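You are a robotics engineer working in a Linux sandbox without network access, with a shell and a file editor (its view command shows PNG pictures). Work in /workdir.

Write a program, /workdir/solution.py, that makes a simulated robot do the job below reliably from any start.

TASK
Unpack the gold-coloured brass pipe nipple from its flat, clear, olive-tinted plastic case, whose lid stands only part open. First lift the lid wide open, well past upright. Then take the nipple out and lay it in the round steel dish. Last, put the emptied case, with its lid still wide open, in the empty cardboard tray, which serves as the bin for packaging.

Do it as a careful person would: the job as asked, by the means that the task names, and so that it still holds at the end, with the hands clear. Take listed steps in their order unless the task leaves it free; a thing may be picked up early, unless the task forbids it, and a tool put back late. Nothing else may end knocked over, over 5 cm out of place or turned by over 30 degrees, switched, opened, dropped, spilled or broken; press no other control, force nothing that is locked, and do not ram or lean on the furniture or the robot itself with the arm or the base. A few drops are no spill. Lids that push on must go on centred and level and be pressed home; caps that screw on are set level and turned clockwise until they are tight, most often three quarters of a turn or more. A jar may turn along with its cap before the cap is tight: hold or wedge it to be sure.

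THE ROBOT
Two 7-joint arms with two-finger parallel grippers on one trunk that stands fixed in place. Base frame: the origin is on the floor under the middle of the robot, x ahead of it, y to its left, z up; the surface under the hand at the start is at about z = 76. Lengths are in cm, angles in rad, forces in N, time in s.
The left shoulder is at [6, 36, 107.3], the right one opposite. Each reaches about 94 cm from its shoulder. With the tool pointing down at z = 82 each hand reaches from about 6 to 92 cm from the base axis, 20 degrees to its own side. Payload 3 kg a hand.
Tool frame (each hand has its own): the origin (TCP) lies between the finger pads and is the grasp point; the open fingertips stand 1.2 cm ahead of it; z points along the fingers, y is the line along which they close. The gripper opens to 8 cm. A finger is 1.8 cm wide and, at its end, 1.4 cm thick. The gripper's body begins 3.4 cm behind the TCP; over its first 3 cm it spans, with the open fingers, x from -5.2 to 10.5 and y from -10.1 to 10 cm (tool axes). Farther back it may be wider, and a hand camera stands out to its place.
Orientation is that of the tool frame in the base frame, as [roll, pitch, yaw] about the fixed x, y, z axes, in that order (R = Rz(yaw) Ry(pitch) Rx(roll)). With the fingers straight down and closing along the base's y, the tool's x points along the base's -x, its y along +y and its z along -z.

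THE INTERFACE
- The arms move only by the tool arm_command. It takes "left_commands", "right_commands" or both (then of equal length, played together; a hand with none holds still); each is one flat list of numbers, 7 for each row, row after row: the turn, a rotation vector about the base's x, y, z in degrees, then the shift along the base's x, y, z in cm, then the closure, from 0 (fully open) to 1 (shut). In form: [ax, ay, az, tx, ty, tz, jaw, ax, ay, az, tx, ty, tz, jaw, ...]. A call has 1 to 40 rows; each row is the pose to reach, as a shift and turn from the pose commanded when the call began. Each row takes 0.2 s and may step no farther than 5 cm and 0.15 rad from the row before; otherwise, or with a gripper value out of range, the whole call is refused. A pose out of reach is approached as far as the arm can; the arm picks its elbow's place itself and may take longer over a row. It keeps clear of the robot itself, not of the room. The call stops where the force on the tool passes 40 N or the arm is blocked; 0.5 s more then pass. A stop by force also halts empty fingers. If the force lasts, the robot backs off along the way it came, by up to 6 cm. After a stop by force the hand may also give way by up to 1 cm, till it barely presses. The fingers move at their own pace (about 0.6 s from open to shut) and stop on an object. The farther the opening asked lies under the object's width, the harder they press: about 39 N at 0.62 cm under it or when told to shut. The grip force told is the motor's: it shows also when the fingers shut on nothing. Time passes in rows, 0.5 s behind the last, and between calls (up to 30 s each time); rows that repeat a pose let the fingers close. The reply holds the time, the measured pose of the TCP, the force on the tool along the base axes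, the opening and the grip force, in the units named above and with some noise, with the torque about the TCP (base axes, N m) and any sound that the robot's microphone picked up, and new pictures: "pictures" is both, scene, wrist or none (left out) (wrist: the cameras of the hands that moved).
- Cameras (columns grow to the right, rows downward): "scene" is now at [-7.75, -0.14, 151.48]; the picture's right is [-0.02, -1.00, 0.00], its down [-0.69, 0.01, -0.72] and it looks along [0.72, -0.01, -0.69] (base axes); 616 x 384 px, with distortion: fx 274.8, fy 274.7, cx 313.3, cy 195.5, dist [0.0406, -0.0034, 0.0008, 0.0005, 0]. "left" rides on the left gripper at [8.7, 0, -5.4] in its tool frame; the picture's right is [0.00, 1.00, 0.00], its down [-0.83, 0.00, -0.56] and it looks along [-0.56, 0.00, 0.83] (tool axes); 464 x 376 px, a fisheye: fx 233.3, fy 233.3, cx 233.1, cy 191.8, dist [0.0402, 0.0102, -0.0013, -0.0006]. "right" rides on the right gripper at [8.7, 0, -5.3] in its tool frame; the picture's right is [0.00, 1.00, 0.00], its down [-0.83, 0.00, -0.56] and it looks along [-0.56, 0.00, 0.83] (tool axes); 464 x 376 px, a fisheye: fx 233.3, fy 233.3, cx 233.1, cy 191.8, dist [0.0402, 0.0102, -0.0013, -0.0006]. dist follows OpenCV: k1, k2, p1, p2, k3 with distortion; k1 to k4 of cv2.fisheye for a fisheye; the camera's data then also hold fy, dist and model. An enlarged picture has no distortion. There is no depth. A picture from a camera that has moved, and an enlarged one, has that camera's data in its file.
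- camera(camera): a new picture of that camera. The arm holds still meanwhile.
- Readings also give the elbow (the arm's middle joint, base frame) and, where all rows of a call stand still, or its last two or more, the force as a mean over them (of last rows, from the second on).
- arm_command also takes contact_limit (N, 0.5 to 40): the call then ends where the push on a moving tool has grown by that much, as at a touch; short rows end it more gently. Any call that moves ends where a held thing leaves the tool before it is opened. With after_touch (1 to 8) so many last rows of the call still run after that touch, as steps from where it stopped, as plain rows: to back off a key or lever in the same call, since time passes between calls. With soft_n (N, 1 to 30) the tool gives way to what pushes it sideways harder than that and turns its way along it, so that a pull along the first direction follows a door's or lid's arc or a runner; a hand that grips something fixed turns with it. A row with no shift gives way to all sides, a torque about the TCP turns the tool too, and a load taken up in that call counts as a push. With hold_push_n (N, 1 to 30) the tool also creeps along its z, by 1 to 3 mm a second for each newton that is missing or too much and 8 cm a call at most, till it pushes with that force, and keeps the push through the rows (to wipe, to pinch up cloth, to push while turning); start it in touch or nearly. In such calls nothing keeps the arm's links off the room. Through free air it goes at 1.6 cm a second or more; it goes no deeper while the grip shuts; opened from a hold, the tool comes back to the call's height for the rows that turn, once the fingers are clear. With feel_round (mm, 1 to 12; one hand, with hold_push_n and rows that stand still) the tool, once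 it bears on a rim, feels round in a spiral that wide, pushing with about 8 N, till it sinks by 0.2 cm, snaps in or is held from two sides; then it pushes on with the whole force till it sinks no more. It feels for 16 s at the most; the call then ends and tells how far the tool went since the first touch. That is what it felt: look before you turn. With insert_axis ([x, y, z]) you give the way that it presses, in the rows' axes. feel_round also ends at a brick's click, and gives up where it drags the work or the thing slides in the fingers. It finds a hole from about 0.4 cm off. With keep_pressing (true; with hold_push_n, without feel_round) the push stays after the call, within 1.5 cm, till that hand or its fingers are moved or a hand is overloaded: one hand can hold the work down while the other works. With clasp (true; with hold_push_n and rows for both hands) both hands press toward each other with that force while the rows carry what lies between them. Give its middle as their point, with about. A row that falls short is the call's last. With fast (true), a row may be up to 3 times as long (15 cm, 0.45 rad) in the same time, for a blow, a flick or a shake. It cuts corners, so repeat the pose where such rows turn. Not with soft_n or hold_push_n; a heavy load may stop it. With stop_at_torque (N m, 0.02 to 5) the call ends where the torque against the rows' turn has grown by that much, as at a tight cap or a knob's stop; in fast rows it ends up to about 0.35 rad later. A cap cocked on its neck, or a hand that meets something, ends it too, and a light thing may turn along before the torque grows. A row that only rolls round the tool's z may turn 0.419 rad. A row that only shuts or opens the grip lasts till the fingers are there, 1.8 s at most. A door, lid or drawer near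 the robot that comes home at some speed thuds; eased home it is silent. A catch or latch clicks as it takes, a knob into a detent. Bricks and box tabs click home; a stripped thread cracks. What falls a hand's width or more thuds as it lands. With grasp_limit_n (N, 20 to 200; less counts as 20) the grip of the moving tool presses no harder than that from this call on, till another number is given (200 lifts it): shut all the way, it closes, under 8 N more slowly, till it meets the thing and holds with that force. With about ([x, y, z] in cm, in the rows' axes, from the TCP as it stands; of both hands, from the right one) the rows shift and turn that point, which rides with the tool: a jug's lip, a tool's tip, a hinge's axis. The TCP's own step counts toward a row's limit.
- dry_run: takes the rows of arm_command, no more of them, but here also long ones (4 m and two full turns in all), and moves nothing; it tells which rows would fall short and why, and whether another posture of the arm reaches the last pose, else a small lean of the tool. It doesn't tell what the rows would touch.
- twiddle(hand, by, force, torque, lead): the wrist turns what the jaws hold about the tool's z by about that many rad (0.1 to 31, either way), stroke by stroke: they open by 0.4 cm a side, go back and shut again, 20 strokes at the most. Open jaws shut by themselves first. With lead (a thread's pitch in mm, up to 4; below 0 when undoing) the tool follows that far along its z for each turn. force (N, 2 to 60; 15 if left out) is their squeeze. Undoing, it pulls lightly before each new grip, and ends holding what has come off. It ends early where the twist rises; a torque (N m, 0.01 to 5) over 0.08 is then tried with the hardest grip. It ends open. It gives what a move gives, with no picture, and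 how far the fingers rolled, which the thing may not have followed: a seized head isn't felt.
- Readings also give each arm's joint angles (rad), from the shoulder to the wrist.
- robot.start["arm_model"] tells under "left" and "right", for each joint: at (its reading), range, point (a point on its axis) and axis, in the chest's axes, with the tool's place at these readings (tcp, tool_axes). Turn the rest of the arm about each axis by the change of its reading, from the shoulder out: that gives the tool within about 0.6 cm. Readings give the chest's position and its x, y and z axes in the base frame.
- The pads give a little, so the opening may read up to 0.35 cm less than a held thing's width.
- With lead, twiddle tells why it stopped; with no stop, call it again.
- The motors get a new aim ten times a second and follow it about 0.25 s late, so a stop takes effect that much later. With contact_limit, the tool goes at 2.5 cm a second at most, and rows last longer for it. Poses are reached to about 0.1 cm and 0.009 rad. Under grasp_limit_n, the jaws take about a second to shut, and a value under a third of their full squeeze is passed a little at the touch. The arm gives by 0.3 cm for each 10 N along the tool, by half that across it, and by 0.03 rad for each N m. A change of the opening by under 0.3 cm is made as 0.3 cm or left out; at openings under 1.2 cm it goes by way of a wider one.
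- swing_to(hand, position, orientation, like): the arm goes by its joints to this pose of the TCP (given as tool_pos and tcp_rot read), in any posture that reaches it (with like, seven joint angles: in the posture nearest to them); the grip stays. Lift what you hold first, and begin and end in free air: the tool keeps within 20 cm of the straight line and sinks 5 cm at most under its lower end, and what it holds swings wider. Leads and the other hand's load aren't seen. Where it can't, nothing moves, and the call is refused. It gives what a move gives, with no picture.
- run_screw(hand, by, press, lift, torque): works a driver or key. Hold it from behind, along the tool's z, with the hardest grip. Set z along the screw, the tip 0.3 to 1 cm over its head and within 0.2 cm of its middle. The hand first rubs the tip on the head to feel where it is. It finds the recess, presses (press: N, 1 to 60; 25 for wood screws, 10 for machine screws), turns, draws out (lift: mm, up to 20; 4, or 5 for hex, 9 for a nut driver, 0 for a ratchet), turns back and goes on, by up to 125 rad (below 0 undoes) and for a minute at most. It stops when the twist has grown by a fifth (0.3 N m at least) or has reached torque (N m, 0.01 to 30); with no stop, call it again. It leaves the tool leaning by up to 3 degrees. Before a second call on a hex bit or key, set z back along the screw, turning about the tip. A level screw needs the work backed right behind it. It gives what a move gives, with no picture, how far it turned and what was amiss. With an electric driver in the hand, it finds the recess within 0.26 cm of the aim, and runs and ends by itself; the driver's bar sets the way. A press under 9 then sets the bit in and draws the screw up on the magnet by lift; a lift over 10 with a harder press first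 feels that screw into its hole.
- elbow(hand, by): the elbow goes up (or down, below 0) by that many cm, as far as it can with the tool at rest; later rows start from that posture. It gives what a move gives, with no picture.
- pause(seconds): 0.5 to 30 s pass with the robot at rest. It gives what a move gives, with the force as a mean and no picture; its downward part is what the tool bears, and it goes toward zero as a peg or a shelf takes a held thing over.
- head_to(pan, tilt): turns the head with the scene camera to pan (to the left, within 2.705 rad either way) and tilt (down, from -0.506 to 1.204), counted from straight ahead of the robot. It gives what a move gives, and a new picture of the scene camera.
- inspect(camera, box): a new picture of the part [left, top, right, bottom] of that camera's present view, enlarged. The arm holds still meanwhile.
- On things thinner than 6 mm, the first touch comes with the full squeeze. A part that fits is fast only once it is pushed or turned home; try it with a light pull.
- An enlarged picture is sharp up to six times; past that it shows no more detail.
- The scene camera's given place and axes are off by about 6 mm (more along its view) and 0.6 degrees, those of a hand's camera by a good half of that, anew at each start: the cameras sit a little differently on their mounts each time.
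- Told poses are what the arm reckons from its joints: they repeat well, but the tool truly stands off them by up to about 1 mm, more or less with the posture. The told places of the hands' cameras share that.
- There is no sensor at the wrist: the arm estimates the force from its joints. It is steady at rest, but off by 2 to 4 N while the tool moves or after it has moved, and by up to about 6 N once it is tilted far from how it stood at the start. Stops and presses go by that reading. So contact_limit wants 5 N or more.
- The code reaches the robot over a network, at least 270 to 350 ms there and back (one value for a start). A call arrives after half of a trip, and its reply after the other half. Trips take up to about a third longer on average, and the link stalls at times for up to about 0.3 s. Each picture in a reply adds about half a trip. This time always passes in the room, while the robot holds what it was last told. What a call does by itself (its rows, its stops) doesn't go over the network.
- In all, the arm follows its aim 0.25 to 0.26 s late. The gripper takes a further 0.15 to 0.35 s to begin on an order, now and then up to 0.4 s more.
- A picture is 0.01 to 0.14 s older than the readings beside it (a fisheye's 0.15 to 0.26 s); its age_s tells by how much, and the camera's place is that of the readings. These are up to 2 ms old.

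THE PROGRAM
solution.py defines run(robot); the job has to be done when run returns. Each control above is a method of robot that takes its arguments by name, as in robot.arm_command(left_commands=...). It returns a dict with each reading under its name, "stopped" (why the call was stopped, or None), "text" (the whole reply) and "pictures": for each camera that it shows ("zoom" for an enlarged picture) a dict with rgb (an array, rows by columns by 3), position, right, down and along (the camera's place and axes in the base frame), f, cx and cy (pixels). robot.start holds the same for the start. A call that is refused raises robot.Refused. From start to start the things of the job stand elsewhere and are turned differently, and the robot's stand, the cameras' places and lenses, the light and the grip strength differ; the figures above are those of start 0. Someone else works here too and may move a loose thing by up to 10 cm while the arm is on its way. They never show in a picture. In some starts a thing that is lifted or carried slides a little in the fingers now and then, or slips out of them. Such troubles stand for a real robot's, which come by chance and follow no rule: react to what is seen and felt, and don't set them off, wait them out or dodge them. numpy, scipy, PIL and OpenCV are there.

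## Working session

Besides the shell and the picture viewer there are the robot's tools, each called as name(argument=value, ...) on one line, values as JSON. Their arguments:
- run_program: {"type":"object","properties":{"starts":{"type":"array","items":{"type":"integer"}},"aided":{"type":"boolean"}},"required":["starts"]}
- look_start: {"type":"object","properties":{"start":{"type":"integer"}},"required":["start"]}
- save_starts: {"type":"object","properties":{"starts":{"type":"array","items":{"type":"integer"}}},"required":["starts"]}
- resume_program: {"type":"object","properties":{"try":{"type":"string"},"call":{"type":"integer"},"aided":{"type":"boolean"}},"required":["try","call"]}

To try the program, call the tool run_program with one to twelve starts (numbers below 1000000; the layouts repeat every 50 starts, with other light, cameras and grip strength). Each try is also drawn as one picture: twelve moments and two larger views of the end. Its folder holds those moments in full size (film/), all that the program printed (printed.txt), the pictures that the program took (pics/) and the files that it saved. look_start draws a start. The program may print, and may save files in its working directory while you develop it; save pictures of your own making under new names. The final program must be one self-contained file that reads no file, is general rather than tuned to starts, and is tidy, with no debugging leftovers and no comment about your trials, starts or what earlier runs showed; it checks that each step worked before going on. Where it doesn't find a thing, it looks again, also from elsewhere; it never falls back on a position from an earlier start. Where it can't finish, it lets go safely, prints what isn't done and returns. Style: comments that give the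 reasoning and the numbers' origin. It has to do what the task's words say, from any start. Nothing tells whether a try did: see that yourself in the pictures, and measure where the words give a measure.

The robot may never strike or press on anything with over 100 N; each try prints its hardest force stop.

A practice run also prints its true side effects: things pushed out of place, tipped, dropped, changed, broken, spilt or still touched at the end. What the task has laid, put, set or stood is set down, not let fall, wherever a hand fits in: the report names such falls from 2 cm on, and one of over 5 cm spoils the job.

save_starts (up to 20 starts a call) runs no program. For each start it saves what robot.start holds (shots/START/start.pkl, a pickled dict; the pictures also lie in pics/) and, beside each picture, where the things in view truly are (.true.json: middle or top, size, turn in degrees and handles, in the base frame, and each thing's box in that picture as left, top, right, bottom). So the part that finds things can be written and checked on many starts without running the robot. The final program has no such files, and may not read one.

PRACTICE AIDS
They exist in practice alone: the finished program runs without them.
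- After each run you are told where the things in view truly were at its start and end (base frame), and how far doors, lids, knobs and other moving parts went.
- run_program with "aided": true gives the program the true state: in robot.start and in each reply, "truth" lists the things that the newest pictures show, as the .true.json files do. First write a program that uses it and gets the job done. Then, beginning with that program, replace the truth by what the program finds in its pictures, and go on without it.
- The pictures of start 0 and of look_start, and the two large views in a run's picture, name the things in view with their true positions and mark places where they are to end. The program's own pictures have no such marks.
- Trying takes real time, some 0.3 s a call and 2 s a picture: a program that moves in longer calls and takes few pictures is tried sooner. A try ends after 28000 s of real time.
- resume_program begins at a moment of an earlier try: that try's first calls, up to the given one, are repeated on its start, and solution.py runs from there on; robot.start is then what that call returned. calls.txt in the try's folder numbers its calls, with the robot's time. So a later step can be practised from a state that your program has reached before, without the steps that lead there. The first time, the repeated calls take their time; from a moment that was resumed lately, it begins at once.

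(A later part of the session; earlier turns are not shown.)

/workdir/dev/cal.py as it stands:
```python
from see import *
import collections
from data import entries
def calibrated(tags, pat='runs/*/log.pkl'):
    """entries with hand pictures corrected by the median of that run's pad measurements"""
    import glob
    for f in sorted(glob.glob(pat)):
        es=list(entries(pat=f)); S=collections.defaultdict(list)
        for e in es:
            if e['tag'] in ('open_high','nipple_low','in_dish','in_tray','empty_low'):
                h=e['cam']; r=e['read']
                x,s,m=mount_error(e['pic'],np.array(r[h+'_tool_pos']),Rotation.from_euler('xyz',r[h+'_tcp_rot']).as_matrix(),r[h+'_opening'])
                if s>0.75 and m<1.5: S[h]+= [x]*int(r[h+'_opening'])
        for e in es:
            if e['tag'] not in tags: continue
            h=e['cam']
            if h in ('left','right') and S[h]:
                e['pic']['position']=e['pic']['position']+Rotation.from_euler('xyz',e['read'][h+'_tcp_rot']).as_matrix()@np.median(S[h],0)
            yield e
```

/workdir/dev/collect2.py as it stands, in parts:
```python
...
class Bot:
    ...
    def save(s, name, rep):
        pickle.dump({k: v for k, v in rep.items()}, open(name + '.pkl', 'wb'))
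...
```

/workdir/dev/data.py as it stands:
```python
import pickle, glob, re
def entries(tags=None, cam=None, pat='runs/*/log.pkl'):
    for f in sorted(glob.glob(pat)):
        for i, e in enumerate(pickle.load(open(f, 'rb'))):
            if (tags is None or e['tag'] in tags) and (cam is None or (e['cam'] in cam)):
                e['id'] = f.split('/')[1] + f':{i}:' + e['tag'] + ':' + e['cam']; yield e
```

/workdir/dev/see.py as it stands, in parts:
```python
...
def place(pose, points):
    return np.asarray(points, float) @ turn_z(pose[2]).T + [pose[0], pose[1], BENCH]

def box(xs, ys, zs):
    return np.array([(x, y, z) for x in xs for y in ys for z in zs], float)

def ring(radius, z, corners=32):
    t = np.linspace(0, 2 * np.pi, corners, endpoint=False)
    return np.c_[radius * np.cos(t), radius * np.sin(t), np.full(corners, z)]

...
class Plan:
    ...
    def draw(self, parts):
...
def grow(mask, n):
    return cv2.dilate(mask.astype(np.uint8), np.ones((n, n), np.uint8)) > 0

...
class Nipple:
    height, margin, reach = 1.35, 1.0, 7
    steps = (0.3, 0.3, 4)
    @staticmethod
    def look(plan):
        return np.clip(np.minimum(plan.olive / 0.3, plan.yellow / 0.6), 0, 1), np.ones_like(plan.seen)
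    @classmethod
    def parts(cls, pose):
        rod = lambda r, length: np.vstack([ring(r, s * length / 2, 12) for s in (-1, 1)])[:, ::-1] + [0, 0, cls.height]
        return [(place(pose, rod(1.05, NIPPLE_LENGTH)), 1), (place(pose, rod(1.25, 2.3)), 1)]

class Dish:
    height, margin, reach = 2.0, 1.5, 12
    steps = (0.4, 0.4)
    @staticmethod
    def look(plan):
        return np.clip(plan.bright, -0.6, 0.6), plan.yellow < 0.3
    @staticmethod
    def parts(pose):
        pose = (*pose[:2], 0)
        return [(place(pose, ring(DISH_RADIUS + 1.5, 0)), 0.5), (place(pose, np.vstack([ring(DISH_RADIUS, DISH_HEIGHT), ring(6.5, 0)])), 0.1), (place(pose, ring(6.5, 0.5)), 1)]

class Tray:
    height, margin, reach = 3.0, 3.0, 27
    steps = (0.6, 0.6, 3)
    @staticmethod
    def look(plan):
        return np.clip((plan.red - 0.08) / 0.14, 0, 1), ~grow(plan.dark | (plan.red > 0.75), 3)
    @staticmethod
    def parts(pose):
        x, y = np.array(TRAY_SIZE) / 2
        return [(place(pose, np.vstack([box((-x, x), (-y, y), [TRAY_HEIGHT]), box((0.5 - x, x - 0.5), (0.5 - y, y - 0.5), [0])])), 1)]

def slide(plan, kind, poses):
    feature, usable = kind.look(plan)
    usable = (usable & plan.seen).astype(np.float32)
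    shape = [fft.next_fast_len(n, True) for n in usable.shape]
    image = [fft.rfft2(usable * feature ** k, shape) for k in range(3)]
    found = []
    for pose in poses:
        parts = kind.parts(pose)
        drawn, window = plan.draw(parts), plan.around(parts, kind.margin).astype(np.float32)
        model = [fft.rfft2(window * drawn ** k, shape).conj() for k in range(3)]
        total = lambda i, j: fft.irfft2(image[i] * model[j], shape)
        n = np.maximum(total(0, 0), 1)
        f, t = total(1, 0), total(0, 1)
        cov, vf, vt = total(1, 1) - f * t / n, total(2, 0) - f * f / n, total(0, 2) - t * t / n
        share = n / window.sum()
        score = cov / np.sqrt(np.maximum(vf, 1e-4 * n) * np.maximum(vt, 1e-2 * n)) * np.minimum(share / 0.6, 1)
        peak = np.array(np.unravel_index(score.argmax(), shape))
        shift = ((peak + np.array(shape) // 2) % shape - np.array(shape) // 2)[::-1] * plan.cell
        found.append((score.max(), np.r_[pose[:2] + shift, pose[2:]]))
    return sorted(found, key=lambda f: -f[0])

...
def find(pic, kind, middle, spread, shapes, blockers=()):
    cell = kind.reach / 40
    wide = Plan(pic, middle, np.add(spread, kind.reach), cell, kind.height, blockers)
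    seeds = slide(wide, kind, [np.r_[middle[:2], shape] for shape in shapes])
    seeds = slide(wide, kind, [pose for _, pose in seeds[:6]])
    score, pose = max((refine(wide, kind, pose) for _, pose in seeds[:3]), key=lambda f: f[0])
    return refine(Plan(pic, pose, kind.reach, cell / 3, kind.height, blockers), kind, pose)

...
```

```bash
cd /workdir && cat > dev/t_all.py <<'E'
import sys,time; sys.path.insert(0,'dev')
from data import *; from see import *
from cal import calibrated
np.set_printoptions(suppress=True)
rng=np.random.default_rng(0)
what=sys.argv[1]
for e in calibrated(sys.argv[2].split(','), *sys.argv[3:]):
    T=e['truth']; t0=time.time(); off=rng.uniform(-7,7); bl=()
    h=e['cam']; r=e['read']
    if what=='nipple':
        t=T['pipe nipple']; tp=np.r_[t['centre'][:2],t['yaw']]; kind=Nipple; shapes=[(y+off,) for y in range(0,180,15)]; Nipple.height=t['centre'][2]-76
    if what=='dish':
        tp=np.array(T['dish_top']['top'][:2]); kind=Dish; shapes=[()]
    if what=='tray':
        t=T['sold tray_top']; tp=np.r_[t['top'][:2],t['yaw']]; kind=Tray; shapes=[(y+off,) for y in range(0,180,15)]
    if e['cam']=='zoom': mid,sp=(55,0),(20,60)
    else: mid,sp=tp[:2]+rng.uniform(-3,3,2),10
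    if e['tag']=='over_dish' and h=='left':
        R=Rotation.from_euler('xyz',r[h+'_tcp_rot']).as_matrix(); bl=[r[h+'_tool_pos']+box((-4.5,4.5),(-1.6,1.6),(-1.2,1.8))@R.T]
    s,p=find(e['pic'],kind,mid,sp,shapes,bl)
    d=p-tp
    if len(d)>2: d[2]=(d[2]+90)%180-90
    print(f"{e['id']:40s} {s:.2f} {np.round(d,2)} {time.time()-t0:.1f}s")
E
python dev/t_all.py nipple open_high,nipple_low,in_dish,surveyL2| sort -t: -k3,3 -s; python dev/t_all.py dish surveyL,over_dish,in_dish,surveyL2| sort -t: -k3,4 -s;  python dev/t_all.py tray surveyR,surveyL,in_tray,surveyR2| sort -t: -k3,4 -s
```

```text
007_start1:11:in_dish:left               0.76 [ 10.99 -11.7   78.09] 0.1s
007_start2:11:in_dish:left               0.75 [-0.07  0.46  0.26] 0.1s
007_start3:11:in_dish:left               0.46 [-13.71   1.04 -30.39] 0.1s
007_start4:11:in_dish:left               0.77 [-0.09  0.25  0.08] 0.1s
007_start5:11:in_dish:left               0.77 [-0.04  0.41  0.82] 0.1s
007_start6:11:in_dish:left               0.78 [-0.14  0.34  0.47] 0.1s
009_start10:11:in_dish:left              0.79 [ 0.02  0.58 -0.67] 0.1s
009_start11:11:in_dish:left              0.82 [ 16.39  -2.78 -89.06] 0.1s
009_start12:11:in_dish:left              0.78 [-0.1   0.32 -0.29] 0.1s
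009_start13:11:in_dish:left              0.80 [ 0.08  0.22 -0.96] 0.1s
009_start14:11:in_dish:left              0.83 [ 19.65 -10.73 -88.97] 0.1s
009_start7:11:in_dish:left               0.80 [-0.1  -0.01 -0.16] 0.1s
009_start8:11:in_dish:left               0.79 [-0.01  0.34 -0.08] 0.1s
009_start9:11:in_dish:left               0.53 [-15.61   0.28 -18.96] 0.1s
007_start1:6:nipple_low:left             0.87 [ 0.07  0.71 -1.7 ] 0.1s
007_start2:6:nipple_low:left             0.81 [ 0.14  0.68 -1.09] 0.1s
007_start3:6:nipple_low:left             0.84 [ 0.08  0.46 -0.62] 0.1s
007_start4:6:nipple_low:left             0.80 [ 0.2   0.72 -1.98] 0.1s
007_start5:6:nipple_low:left             0.86 [-0.06 -0.08 -0.16] 0.1s
007_start6:6:nipple_low:left             0.83 [ 0.   -0.12  0.1 ] 0.1s
009_start10:6:nipple_low:left            0.84 [ 0.08  0.44 -1.08] 0.1s
009_start11:6:nipple_low:left            0.84 [ 0.2   0.55 -0.93] 0.1s
009_start12:6:nipple_low:left            0.86 [ 0.12 -0.11 -0.58] 0.1s
009_start13:6:nipple_low:left            0.83 [ 0.05  0.41 -0.69] 0.1s
009_start14:6:nipple_low:left            0.82 [ 0.04 -0.01 -0.51] 0.1s
009_start7:6:nipple_low:left             0.84 [ 0.03 -0.08 -0.44] 0.1s
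009_start8:6:nipple_low:left             0.83 [-0.02  0.44 -0.94] 0.1s
009_start9:6:nipple_low:left             0.81 [ 0.06  0.01 -0.82] 0.1s
007_start1:5:open_high:left              0.88 [-0.66  0.11 -1.07] 0.1s
007_start2:5:open_high:left              0.86 [ 15.84  18.88 -89.48] 0.1s
007_start3:5:open_high:left              0.82 [-0.19  0.14 -0.56] 0.1s
007_start4:5:open_high:left              0.83 [-0.16  0.17 -2.03] 0.1s
007_start5:5:open_high:left              0.81 [-0.08  0.11 -1.81] 0.1s
007_start6:5:open_high:left              0.85 [ 15.62  18.53 -89.68] 0.1s
009_start10:5:open_high:left             0.80 [-0.27  0.23 -0.96] 0.1s
009_start11:5:open_high:left             0.80 [-0.22  0.24 -0.97] 0.1s
009_start12:5:open_high:left             0.79 [-0.08  0.22 -1.72] 0.1s
009_start13:5:open_high:left             0.80 [-0.23  0.14 -1.43] 0.1s
009_start14:5:open_high:left             0.88 [ 15.86  18.61 -89.02] 0.1s
009_start7:5:open_high:left              0.82 [-0.32  0.05 -1.  ] 0.1s
009_start8:5:open_high:left              0.79 [ 15.91  18.75 -87.37] 0.1s
009_start9:5:open_high:left              0.86 [ 15.84  18.78 -89.92] 0.1s
007_start1:12:surveyL2:zoom              0.89 [ 0.    0.37 -1.95] 0.4s
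007_start2:12:surveyL2:zoom              0.74 [ 19.72  24.87 -88.95] 0.4s
007_start3:12:surveyL2:zoom              0.88 [ -9.45 -64.89  -2.63] 0.4s
007_start4:12:surveyL2:zoom              0.89 [-0.81 -0.28 -3.18] 0.4s
007_start5:12:surveyL2:zoom              0.80 [23.39 -9.8  87.27] 0.4s
007_start6:12:surveyL2:zoom              0.75 [ 27.96 -33.98  87.36] 0.4s
009_start10:12:surveyL2:zoom             0.90 [ 2.11 -0.04 -3.78] 0.4s
009_start11:12:surveyL2:zoom             0.76 [ 17.08 -44.87  -9.91] 0.4s
009_start12:12:surveyL2:zoom             0.88 [-0.72 -0.73 -3.83] 0.6s
009_start13:12:surveyL2:zoom             0.87 [-1.05 -0.42 -5.8 ] 0.4s
009_start14:12:surveyL2:zoom             0.85 [ 0.57  0.78 -3.08] 0.4s
009_start7:12:surveyL2:zoom              0.80 [ 19.39 -30.19  87.13] 0.5s
009_start8:12:surveyL2:zoom              0.81 [ 21.85 -13.26  88.56] 0.4s
009_start9:12:surveyL2:zoom              0.79 [18.32 27.32 83.42] 0.5s
007_start6:11:in_dish:left               0.60 [-0.12  0.  ] 0.0s
009_start7:11:in_dish:left               0.64 [-0.08 -0.24] 0.1s
007_start4:11:in_dish:left               0.65 [-0.19 -0.24] 0.1s
007_start3:11:in_dish:left               0.68 [ 0.02 -0.15] 0.0s
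009_start8:11:in_dish:left               0.69 [-0.04 -0.21] 0.0s
009_start9:11:in_dish:left               0.69 [-0.08 -0.1 ] 0.1s
007_start2:11:in_dish:left               0.70 [-0.01 -0.14] 0.1s
007_start1:11:in_dish:left               0.71 [-0.31  0.07] 0.1s
007_start5:11:in_dish:left               0.74 [-0.08 -0.23] 0.0s
009_start10:11:in_dish:left              0.63 [ 0.05 -0.09] 0.0s
009_start12:11:in_dish:left              0.66 [-0.07 -0.22] 0.0s
009_start13:11:in_dish:left              0.70 [ 0.07 -0.34] 0.1s
009_start11:11:in_dish:left              0.71 [0.   0.02] 0.1s
009_start14:11:in_dish:left              0.72 [-0.02 -0.16] 0.1s
009_start7:10:over_dish:left             0.26 [-11.44  12.  ] 0.1s
007_start4:10:over_dish:left             0.34 [-14.88   8.37] 0.1s
007_start5:10:over_dish:left             0.34 [-7.7  13.59] 0.0s
007_start2:10:over_dish:left             0.42 [9.61 6.27] 0.0s
007_start6:10:over_dish:left             0.46 [-13.45   8.56] 0.0s
009_start9:10:over_dish:left             0.49 [-11.9    5.65] 0.1s
007_start1:10:over_dish:left             0.51 [-9.44 10.45] 0.1s
009_start8:10:over_dish:left             0.54 [-9.18  9.06] 0.0s
007_start3:10:over_dish:left             0.56 [-13.14   9.08] 0.0s
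009_start11:10:over_dish:left            0.35 [-12.12  11.24] 0.1s
009_start13:10:over_dish:left            0.42 [-13.4   10.44] 0.1s
009_start10:10:over_dish:left            0.48 [-11.21   7.12] 0.0s
009_start14:10:over_dish:left            0.50 [-9.03 10.  ] 0.1s
009_start12:10:over_dish:left            0.56 [-11.16   6.85] 0.0s
007_start6:9:over_dish:scene             0.42 [-2.12 20.43] 0.0s
007_start4:9:over_dish:scene             0.45 [48.8  14.93] 0.1s
007_start1:9:over_dish:scene             0.48 [ -2.77 -23.73] 0.1s
007_start2:9:over_dish:scene             0.49 [-22.92  12.1 ] 0.1s
007_start3:9:over_dish:scene             0.50 [-13.48   9.69] 0.0s
007_start5:9:over_dish:scene             0.54 [ 1.31 19.23] 0.0s
009_start7:9:over_dish:scene             0.57 [ 7.73 -0.22] 0.1s
009_start8:9:over_dish:scene             0.68 [17.89 20.9 ] 0.1s
009_start9:9:over_dish:scene             0.71 [22.33 27.15] 0.1s
009_start12:9:over_dish:scene            0.38 [23.6   7.01] 0.1s
009_start10:9:over_dish:scene            0.45 [-39.3    6.05] 0.0s
009_start14:9:over_dish:scene            0.59 [16.98 24.81] 0.1s
009_start11:9:over_dish:scene            0.67 [ -5.86 -20.15] 0.1s
009_start13:9:over_dish:scene            0.69 [22.89 29.42] 0.1s
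009_start9:12:surveyL2:zoom              0.40 [ 60.43 -31.93] 0.1s
007_start2:12:surveyL2:zoom              0.44 [60.92  0.59] 0.1s
007_start6:12:surveyL2:zoom              0.50 [52.15 10.59] 0.1s
009_start8:12:surveyL2:zoom              0.58 [ 63.4  -24.91] 0.1s
007_start3:12:surveyL2:zoom              0.59 [60.   -8.32] 0.1s
007_start1:12:surveyL2:zoom              0.62 [ 69.17 -18.14] 0.1s
007_start5:12:surveyL2:zoom              0.65 [ 60.97 -22.73] 0.1s
009_start7:12:surveyL2:zoom              0.69 [-36.03 -29.67] 0.2s
007_start4:12:surveyL2:zoom              0.71 [-37.46 -12.29] 0.1s
009_start13:12:surveyL2:zoom             0.00 [-41.4  -58.95] 0.1s
009_start12:12:surveyL2:zoom             0.41 [50.98 23.14] 0.1s
009_start11:12:surveyL2:zoom             0.52 [43.84 40.02] 0.2s
009_start14:12:surveyL2:zoom             0.60 [ 63.65 -21.73] 0.1s
009_start10:12:surveyL2:zoom             0.67 [-12.99  24.71] 0.1s
009_start7:1:surveyL:zoom                0.30 [ 52.6  -11.75] 0.1s
007_start6:1:surveyL:zoom                0.39 [ 57.84 -13.99] 0.1s
007_start4:1:surveyL:zoom                0.39 [57.75 44.45] 0.1s
009_start9:1:surveyL:zoom                0.40 [ 19.51 -29.44] 0.1s
007_start2:1:surveyL:zoom                0.42 [61.17  0.54] 0.1s
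007_start3:1:surveyL:zoom                0.56 [60.49  9.61] 0.1s
009_start8:1:surveyL:zoom                0.58 [ 63.46 -24.92] 0.1s
007_start1:1:surveyL:zoom                0.62 [ 68.91 -18.17] 0.1s
007_start5:1:surveyL:zoom                0.65 [ 60.93 -22.73] 0.1s
009_start12:1:surveyL:zoom               0.19 [ 56.97 -10.41] 0.1s
009_start10:1:surveyL:zoom               0.25 [56.16 -8.07] 0.1s
009_start11:1:surveyL:zoom               0.41 [ 56.58 -16.22] 0.1s
009_start13:1:surveyL:zoom               0.53 [52.12 -7.86] 0.1s
009_start14:1:surveyL:zoom               0.60 [ 63.66 -21.73] 0.1s
007_start4:18:in_tray:right              0.00 [31.72 30.23 88.  ] 0.0s
009_start8:17:in_tray:right              0.62 [-0.32 -0.74 -0.42] 0.1s
009_start7:17:in_tray:right              0.74 [-0.06 -1.6  -0.27] 0.1s
009_start9:17:in_tray:right              0.74 [-0.43 -0.6   0.2 ] 0.1s
007_start6:18:in_tray:right              0.83 [ 0.09 -0.45  0.08] 0.1s
007_start1:18:in_tray:right              0.84 [-0.16 -0.47  0.42] 0.1s
007_start5:18:in_tray:right              0.86 [-0.05 -0.38 -0.37] 0.0s
007_start3:18:in_tray:right              0.88 [-0.13 -0.53 -0.48] 0.1s
009_start14:17:in_tray:right             0.63 [-0.19 -0.95  0.04] 0.1s
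009_start10:17:in_tray:right             0.73 [-0.27 -0.43 -0.03] 0.1s
009_start12:17:in_tray:right             0.76 [ 0.01 -1.15  0.02] 0.1s
009_start11:17:in_tray:right             0.78 [ 0.02 -0.44 -0.18] 0.1s
009_start13:17:in_tray:right             0.83 [ 0.08 -0.06 -0.65] 0.1s
007_start4:1:surveyL:zoom                0.44 [22.17 91.65 -0.69] 0.1s
007_start6:1:surveyL:zoom                0.55 [24.05 90.96  0.3 ] 0.1s
009_start7:1:surveyL:zoom                0.56 [24.56 92.64 -0.84] 0.2s
007_start2:1:surveyL:zoom                0.63 [22.06 91.17 -1.01] 0.2s
009_start8:1:surveyL:zoom                0.63 [24.38 94.17 -0.31] 0.1s
009_start9:1:surveyL:zoom                0.64 [23.26 92.34 -0.76] 0.2s
007_start1:1:surveyL:zoom                0.64 [24.08 94.11 -0.32] 0.2s
007_start5:1:surveyL:zoom                0.69 [23.16 93.98 -1.12] 0.1s
007_start3:1:surveyL:zoom                0.77 [26.49 96.26 -1.02] 0.2s
009_start12:1:surveyL:zoom               0.56 [22.63 91.4  -1.76] 0.1s
009_start10:1:surveyL:zoom               0.56 [26.62 92.57 -0.91] 0.1s
009_start13:1:surveyL:zoom               0.57 [-33.6   30.22 -89.3 ] 0.2s
009_start11:1:surveyL:zoom               0.65 [22.05 92.97 -0.65] 0.1s
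009_start14:1:surveyL:zoom               0.75 [24.45 94.48  0.38] 0.1s
007_start4:19:surveyR2:zoom              0.74 [-0.95  0.39 -0.48] 0.1s
007_start5:19:surveyR2:zoom              0.83 [-1.22  0.04 -0.38] 0.1s
007_start6:19:surveyR2:zoom              0.84 [ 0.31 -0.76 -0.33] 0.1s
007_start1:19:surveyR2:zoom              0.85 [ 0.39 -0.13  0.01] 0.2s
009_start7:18:surveyR2:zoom              0.85 [ 0.52 -0.16 -0.59] 0.2s
007_start3:19:surveyR2:zoom              0.86 [ 0.73  1.33 -0.68] 0.2s
009_start9:18:surveyR2:zoom              0.88 [0.74 0.12 0.41] 0.2s
009_start8:18:surveyR2:zoom              0.90 [ 0.17  1.54 -0.16] 0.2s
007_start2:28:surveyR2:zoom              0.95 [-1.03  0.44 -0.1 ] 0.2s
009_start10:18:surveyR2:zoom             0.74 [ 1.41 -0.37 -0.75] 0.1s
009_start13:18:surveyR2:zoom             0.79 [-0.23 -0.02  0.62] 0.2s
009_start11:18:surveyR2:zoom             0.85 [-0.54  0.15  0.25] 0.1s
009_start12:18:surveyR2:zoom             0.86 [-0.39 -0.24  0.  ] 0.2s
009_start14:18:surveyR2:zoom             0.86 [1.11 0.36 0.03] 0.2s
007_start4:2:surveyR:zoom                0.81 [-0.96  0.35 -0.47] 0.1s
007_start5:2:surveyR:zoom                0.90 [-1.2   0.02 -0.53] 0.1s
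009_start7:2:surveyR:zoom                0.92 [ 0.53 -0.26 -0.63] 0.2s
007_start1:2:surveyR:zoom                0.95 [ 0.45 -0.18  0.11] 0.2s
007_start3:2:surveyR:zoom                0.95 [ 0.7   1.32 -1.21] 0.1s
007_start6:2:surveyR:zoom                0.96 [ 0.34 -0.75 -0.39] 0.1s
007_start2:2:surveyR:zoom                0.96 [-1.05  0.46 -0.14] 0.1s
009_start9:2:surveyR:zoom                0.97 [0.71 0.14 0.44] 0.2s
009_start8:2:surveyR:zoom                0.98 [ 0.18  1.58 -0.13] 0.1s
009_start13:2:surveyR:zoom               0.88 [-0.25 -0.03  0.52] 0.2s
009_start10:2:surveyR:zoom               0.89 [ 1.41 -0.36 -0.98] 0.1s
009_start11:2:surveyR:zoom               0.95 [-0.57  0.13  0.13] 0.1s
009_start14:2:surveyR:zoom               0.95 [1.11 0.33 0.07] 0.1s
009_start12:2:surveyR:zoom               0.96 [-0.4  -0.22 -0.01] 0.2s
```

```bash
cd /workdir && cat > dev/v_dish.py <<'E'
import sys,time; sys.path.insert(0,'dev')
from data import *; from see import *
from cal import calibrated
from PIL import Image
cols=[]
for run in ['007_start2','007_start4','009_start7','009_start12']:
  for e in calibrated(['surveyL','over_dish','in_dish'],f'runs/{run}/log.pkl'):
    if e['cam']=='scene': continue
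    tp=np.array(e['truth']['dish_top']['top'][:2])
    pl=Plan(e['pic'],tp,14,0.17,2.0)
    g=lambda v:np.dstack([np.clip(v*255,0,255)]*3)
    gx,gy=np.gradient(pl.bright); im=pl.rgb.copy()
    for r,z in((7.4,4.2),(6.5,0.5)):
        d=pl.draw([(place((*tp,0),ring(r,z)),1)]); im[(d>0.3)&(d<0.8)]=(0,255,0)
    cols.append(np.vstack([pl.rgb,im,g(pl.bright*0.4+0.6),g(0.5-pl.yellow*2.5),g(np.hypot(gx,gy)*5)]).astype(np.uint8))
Image.fromarray(np.hstack(cols)).save('pics/vcase.png')
E
python dev/v_dish.py
```

```text
(no output)
```

View /workdir/pics/vcase.png

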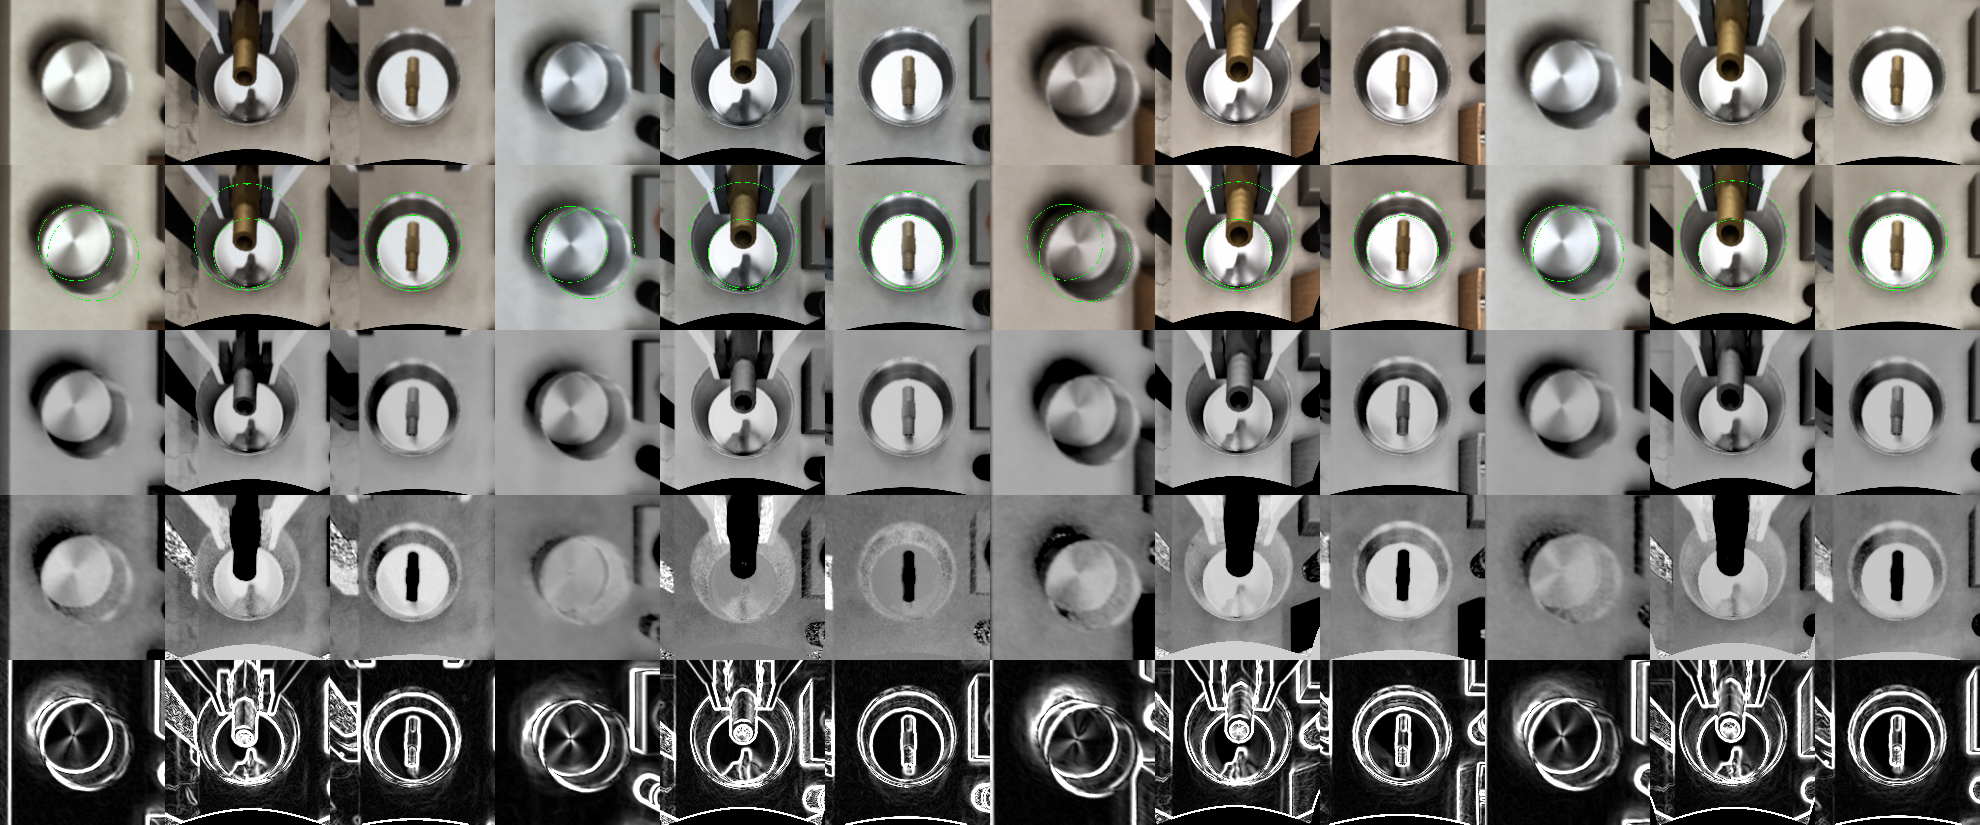

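```bash
cd /workdir && python - <<'E'
s=open('dev/see.py').read()
a=s.index('class Dish'); b=s.index('class Tray')
s=s[:a]+'''class Dish:
    height, margin, reach = 0.5, 0, 12
    steps = (0.4, 0.4)
    @staticmethod
    def look(plan):
        edges = plan.bright - cv2.GaussianBlur(plan.bright, (0, 0), 0.8 / plan.cell)
        return np.tanh(edges / 0.1), ~grow(plan.yellow > 0.3, int(1 / plan.cell) * 2 + 1)
    @staticmethod
    def parts(pose):
        pose = (*pose[:2], 0)
        return [(place(pose, ring(6.4 + dr, 0.5)), tone) for dr, tone in ((1.0, 0), (0, 1), (-1.0, 0.6))]

'''+s[b:]
s=s.replace("def slide(plan, kind, poses):","def slide(plan, kind, poses, middle, spread):")
s=s.replace("""        peak = np.array(np.unravel_index(score.argmax(), shape))
        shift = ((peak + np.array(shape) // 2) % shape - np.array(shape) // 2)[::-1] * plan.cell
        found.append((score.max(), np.r_[pose[:2] + shift, pose[2:]]))
""","""        ys, xs = (pose[1 - i] + plan.cell * fft.fftfreq(shape[i], 1 / shape[i]) for i in (0, 1))
        score *= np.outer(abs(ys - middle[1]) <= spread[1], abs(xs - middle[0]) <= spread[0])
        row, col = np.unravel_index(score.argmax(), shape)
        found.append((score.max(), np.r_[xs[col], ys[row], pose[2:]]))
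""")
s=s.replace("""    cell = kind.reach / 40
""","""    cell, spread = kind.reach / 40, np.broadcast_to(spread, 2)
""").replace("for shape in shapes])","for shape in shapes], middle, spread)").replace("in seeds[:6]])","in seeds[:6]], middle, spread)")
s=s.replace("np.clip(np.minimum(plan.olive / 0.3, plan.yellow / 0.6), 0, 1), np.ones_like(plan.seen)","np.clip(np.minimum(plan.olive / 0.25, plan.yellow / 0.5), 0.3, 1), np.ones_like(plan.seen)")
s=s.replace("height, margin, reach = 1.35, 1.0, 7","height, margin, reach = 1.35, 1.5, 8")
open('dev/see.py','w').write(s)
s=open('dev/t_all.py').read()
s=s.replace("    s,p=find(","    if e['cam']=='scene': continue\n    s,p=find(")
open('dev/t_all.py','w').write(s)
E
python dev/t_all.py dish surveyL,over_dish,in_dish,surveyL2,surveyR,empty_low| sort -t: -k3,4 -s | cut -c1-70 | pr -2 -t -w150
```

```text
009_start8:13:empty_low:right		 0.00 [ -0.96 -10.98] 0.0s	   009_start11:10:over_dish:left	    0.66 [ 0.09 -0.38] 0.0s
009_start7:13:empty_low:right		 0.00 [ 1.29 -2.  ] 0.0s	   007_start6:12:surveyL2:zoom		    0.63 [ 1.47 -0.9 ] 0.1s
007_start6:14:empty_low:right		 0.00 [ 6.19 -7.16] 0.0s	   009_start7:12:surveyL2:zoom		    0.63 [2.31 0.37] 0.1s
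007_start4:14:empty_low:right		 0.00 [-0.01  0.73] 0.0s	   007_start3:12:surveyL2:zoom		    0.64 [2.95 3.3 ] 0.1s
009_start9:13:empty_low:right		 0.00 [-2.77 -4.83] 0.0s	   007_start2:12:surveyL2:zoom		    0.66 [-0.3	-0.45] 0.1s
007_start3:14:empty_low:right		 0.16 [ 8.83 -6.02] 0.1s	   009_start9:12:surveyL2:zoom		    0.68 [0.86 0.06] 0.1s
007_start2:24:empty_low:right		 0.17 [-0.31 -4.87] 0.1s	   007_start4:12:surveyL2:zoom		    0.69 [ 0.2	-0.12] 0.1s
007_start2:19:empty_low:right		 0.18 [-0.28 -5.08] 0.1s	   009_start8:12:surveyL2:zoom		    0.69 [1.27 1.15] 0.1s
007_start2:14:empty_low:right		 0.20 [-0.96 -5.34] 0.1s	   007_start5:12:surveyL2:zoom		    0.78 [0.07 0.9 ] 0.1s
007_start5:14:empty_low:right		 0.28 [0.21 0.41] 0.1s		   007_start1:12:surveyL2:zoom		    0.78 [1.16 0.4 ] 0.1s
007_start1:14:empty_low:right		 0.58 [0.06 0.33] 0.1s		   009_start13:12:surveyL2:zoom		    0.63 [-0.06 -0.23] 0.1s
009_start14:13:empty_low:right		 0.00 [	 9.96 -10.23] 0.0s	   009_start12:12:surveyL2:zoom		    0.68 [ 0.34 -0.47] 0.1s
009_start13:13:empty_low:right		 0.00 [-1.36  1.22] 0.0s	   009_start11:12:surveyL2:zoom		    0.72 [0.05 0.59] 0.1s
009_start10:13:empty_low:right		 0.00 [-1.61  9.99] 0.0s	   009_start10:12:surveyL2:zoom		    0.77 [3.2  0.17] 0.1s
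009_start12:13:empty_low:right		 0.00 [-7.38 -7.78] 0.0s	   009_start14:12:surveyL2:zoom		    0.83 [1.5  1.16] 0.1s
009_start11:13:empty_low:right		 0.27 [-0.23 -4.04] 0.1s	   009_start7:1:surveyL:zoom		    0.58 [2.3  0.39] 0.1s
007_start1:11:in_dish:left		 0.66 [-0.41 -0.15] 0.1s	   007_start6:1:surveyL:zoom		    0.60 [ 1.48 -0.96] 0.1s
009_start7:11:in_dish:left		 0.69 [-0.15 -0.45] 0.0s	   009_start9:1:surveyL:zoom		    0.60 [0.85 0.02] 0.1s
009_start8:11:in_dish:left		 0.73 [-0.05 -0.42] 0.0s	   007_start4:1:surveyL:zoom		    0.61 [ 0.2	-0.13] 0.1s
007_start4:11:in_dish:left		 0.75 [-0.15 -0.28] 0.0s	   007_start2:1:surveyL:zoom		    0.62 [-0.32 -0.48] 0.1s
007_start6:11:in_dish:left		 0.75 [-0.17 -0.28] 0.1s	   007_start3:1:surveyL:zoom		    0.65 [2.96 3.34] 0.1s
007_start5:11:in_dish:left		 0.76 [-0.06 -0.37] 0.1s	   007_start1:1:surveyL:zoom		    0.71 [1.14 0.38] 0.2s
007_start3:11:in_dish:left		 0.78 [-0.02 -0.27] 0.1s	   007_start5:1:surveyL:zoom		    0.74 [0.07 0.89] 0.1s
009_start9:11:in_dish:left		 0.82 [-0.08 -0.21] 0.1s	   009_start8:1:surveyL:zoom		    0.74 [1.29 1.13] 0.1s
007_start2:11:in_dish:left		 0.83 [-0.06 -0.26] 0.1s	   009_start13:1:surveyL:zoom		    0.60 [-0.04 -0.24] 0.1s
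009_start13:11:in_dish:left		 0.62 [ 0.12 -0.27] 0.1s	   009_start12:1:surveyL:zoom		    0.62 [ 0.34 -0.5 ] 0.1s
009_start10:11:in_dish:left		 0.79 [ 0.06 -0.26] 0.1s	   009_start11:1:surveyL:zoom		    0.63 [0.07 0.59] 0.1s
009_start12:11:in_dish:left		 0.79 [-0.09 -0.46] 0.1s	   009_start10:1:surveyL:zoom		    0.71 [3.19 0.14] 0.1s
009_start14:11:in_dish:left		 0.80 [-0.01 -0.34] 0.1s	   009_start14:1:surveyL:zoom		    0.76 [1.48 1.17] 0.1s
009_start11:11:in_dish:left		 0.82 [ 0.01 -0.11] 0.0s	   007_start6:2:surveyR:zoom		    0.28 [ 17.39 -21.03] 0.1s
007_start1:10:over_dish:left		 0.53 [-0.33  0.39] 0.1s	   007_start3:2:surveyR:zoom		    0.29 [ -3.77 -58.22] 0.1s
009_start8:10:over_dish:left		 0.54 [ 0.12 -0.75] 0.0s	   009_start9:2:surveyR:zoom		    0.30 [ -5.97 -49.72] 0.1s
007_start3:10:over_dish:left		 0.56 [ 0.07 -0.52] 0.1s	   007_start2:2:surveyR:zoom		    0.30 [ 17.96 -30.66] 0.1s
009_start9:10:over_dish:left		 0.58 [-0.01 -0.53] 0.1s	   009_start8:2:surveyR:zoom		    0.31 [ -3.71 -44.65] 0.1s
009_start7:10:over_dish:left		 0.58 [-0.11 -0.29] 0.0s	   009_start7:2:surveyR:zoom		    0.33 [  3.33 -48.01] 0.1s
007_start2:10:over_dish:left		 0.59 [ 0.03 -0.57] 0.1s	   007_start4:2:surveyR:zoom		    0.35 [ -8.71 -10.87] 0.1s
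007_start4:10:over_dish:left		 0.60 [-0.   -0.09] 0.1s	   007_start5:2:surveyR:zoom		    0.36 [ -2.88 -41.33] 0.1s
007_start6:10:over_dish:left		 0.60 [-0.11 -0.27] 0.1s	   007_start1:2:surveyR:zoom		    0.65 [1.11 0.41] 0.1s
007_start5:10:over_dish:left		 0.61 [-0.02 -0.74] 0.1s	   009_start14:2:surveyR:zoom		    0.31 [  6.64 -27.64] 0.1s
009_start12:10:over_dish:left		 0.55 [ 0.04 -0.75] 0.1s	   009_start10:2:surveyR:zoom		    0.32 [ -5.84 -50.09] 0.1s
009_start10:10:over_dish:left		 0.59 [-0.04 -0.32] 0.1s	   009_start12:2:surveyR:zoom		    0.32 [ 16.77 -28.88] 0.1s
009_start13:10:over_dish:left		 0.62 [-0.08 -0.12] 0.1s	   009_start13:2:surveyR:zoom		    0.36 [  2.05 -45.72] 0.1s
009_start14:10:over_dish:left		 0.63 [ 0.02 -0.62] 0.1s	   009_start11:2:surveyR:zoom		    0.49 [0.   0.76] 0.1s
```

```bash
cd /workdir && cat > dev/v_tray.py <<'E'
import sys,time; sys.path.insert(0,'dev')
from data import *; from see import *
from cal import calibrated
from PIL import Image
cols=[]
for run in ['007_start3','007_start4']:
  for e in calibrated(['surveyL','surveyR','over_tray','in_tray'],f'runs/{run}/log.pkl'):
    if e['cam']=='right' and e['tag']=='over_tray': continue
    tp=np.array(e['truth']['sold tray_top']['top'][:2])
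    if e['tag']=='surveyL': tp=np.array([68,62])
    pl=Plan(e['pic'],tp,27,0.22,3.0)
    g=lambda v:np.dstack([np.clip(v*255,0,255)]*3)
    f,u=Tray.look(pl); F=g(f); F[~(u&pl.seen)]=(0,0,120)
    print(np.median(pl.red[pl.seen]), np.percentile(pl.red[pl.seen],[20,80]))
    cols.append(np.vstack([pl.rgb,F,g(pl.red*2),g(0.5+pl.olive*2.5)]).astype(np.uint8))
Image.fromarray(np.hstack(cols)).save('pics/vcase.png')
E
python dev/v_tray.py; grep -h -o '"name": "[^"]*tray[^}]*' shots/*/pics/*.true.json | grep -v sold | sed 's/"box.*//' | sort | uniq -c | head
```

```text
0.07328248 [0.04261665 0.28039999]
0.12413418 [0.06805611 0.25431871]
0.102953434 [0.02197027 0.24013424]
0.17500353 [0.0492486  0.26378479]
-0.0178442 [-0.02249956  0.07403078]
0.015785336 [0.00038481 0.16237497]
0.0074152946 [-0.02588844  0.15944338]
0.037207127 [-0.08100491  0.10975475]
```

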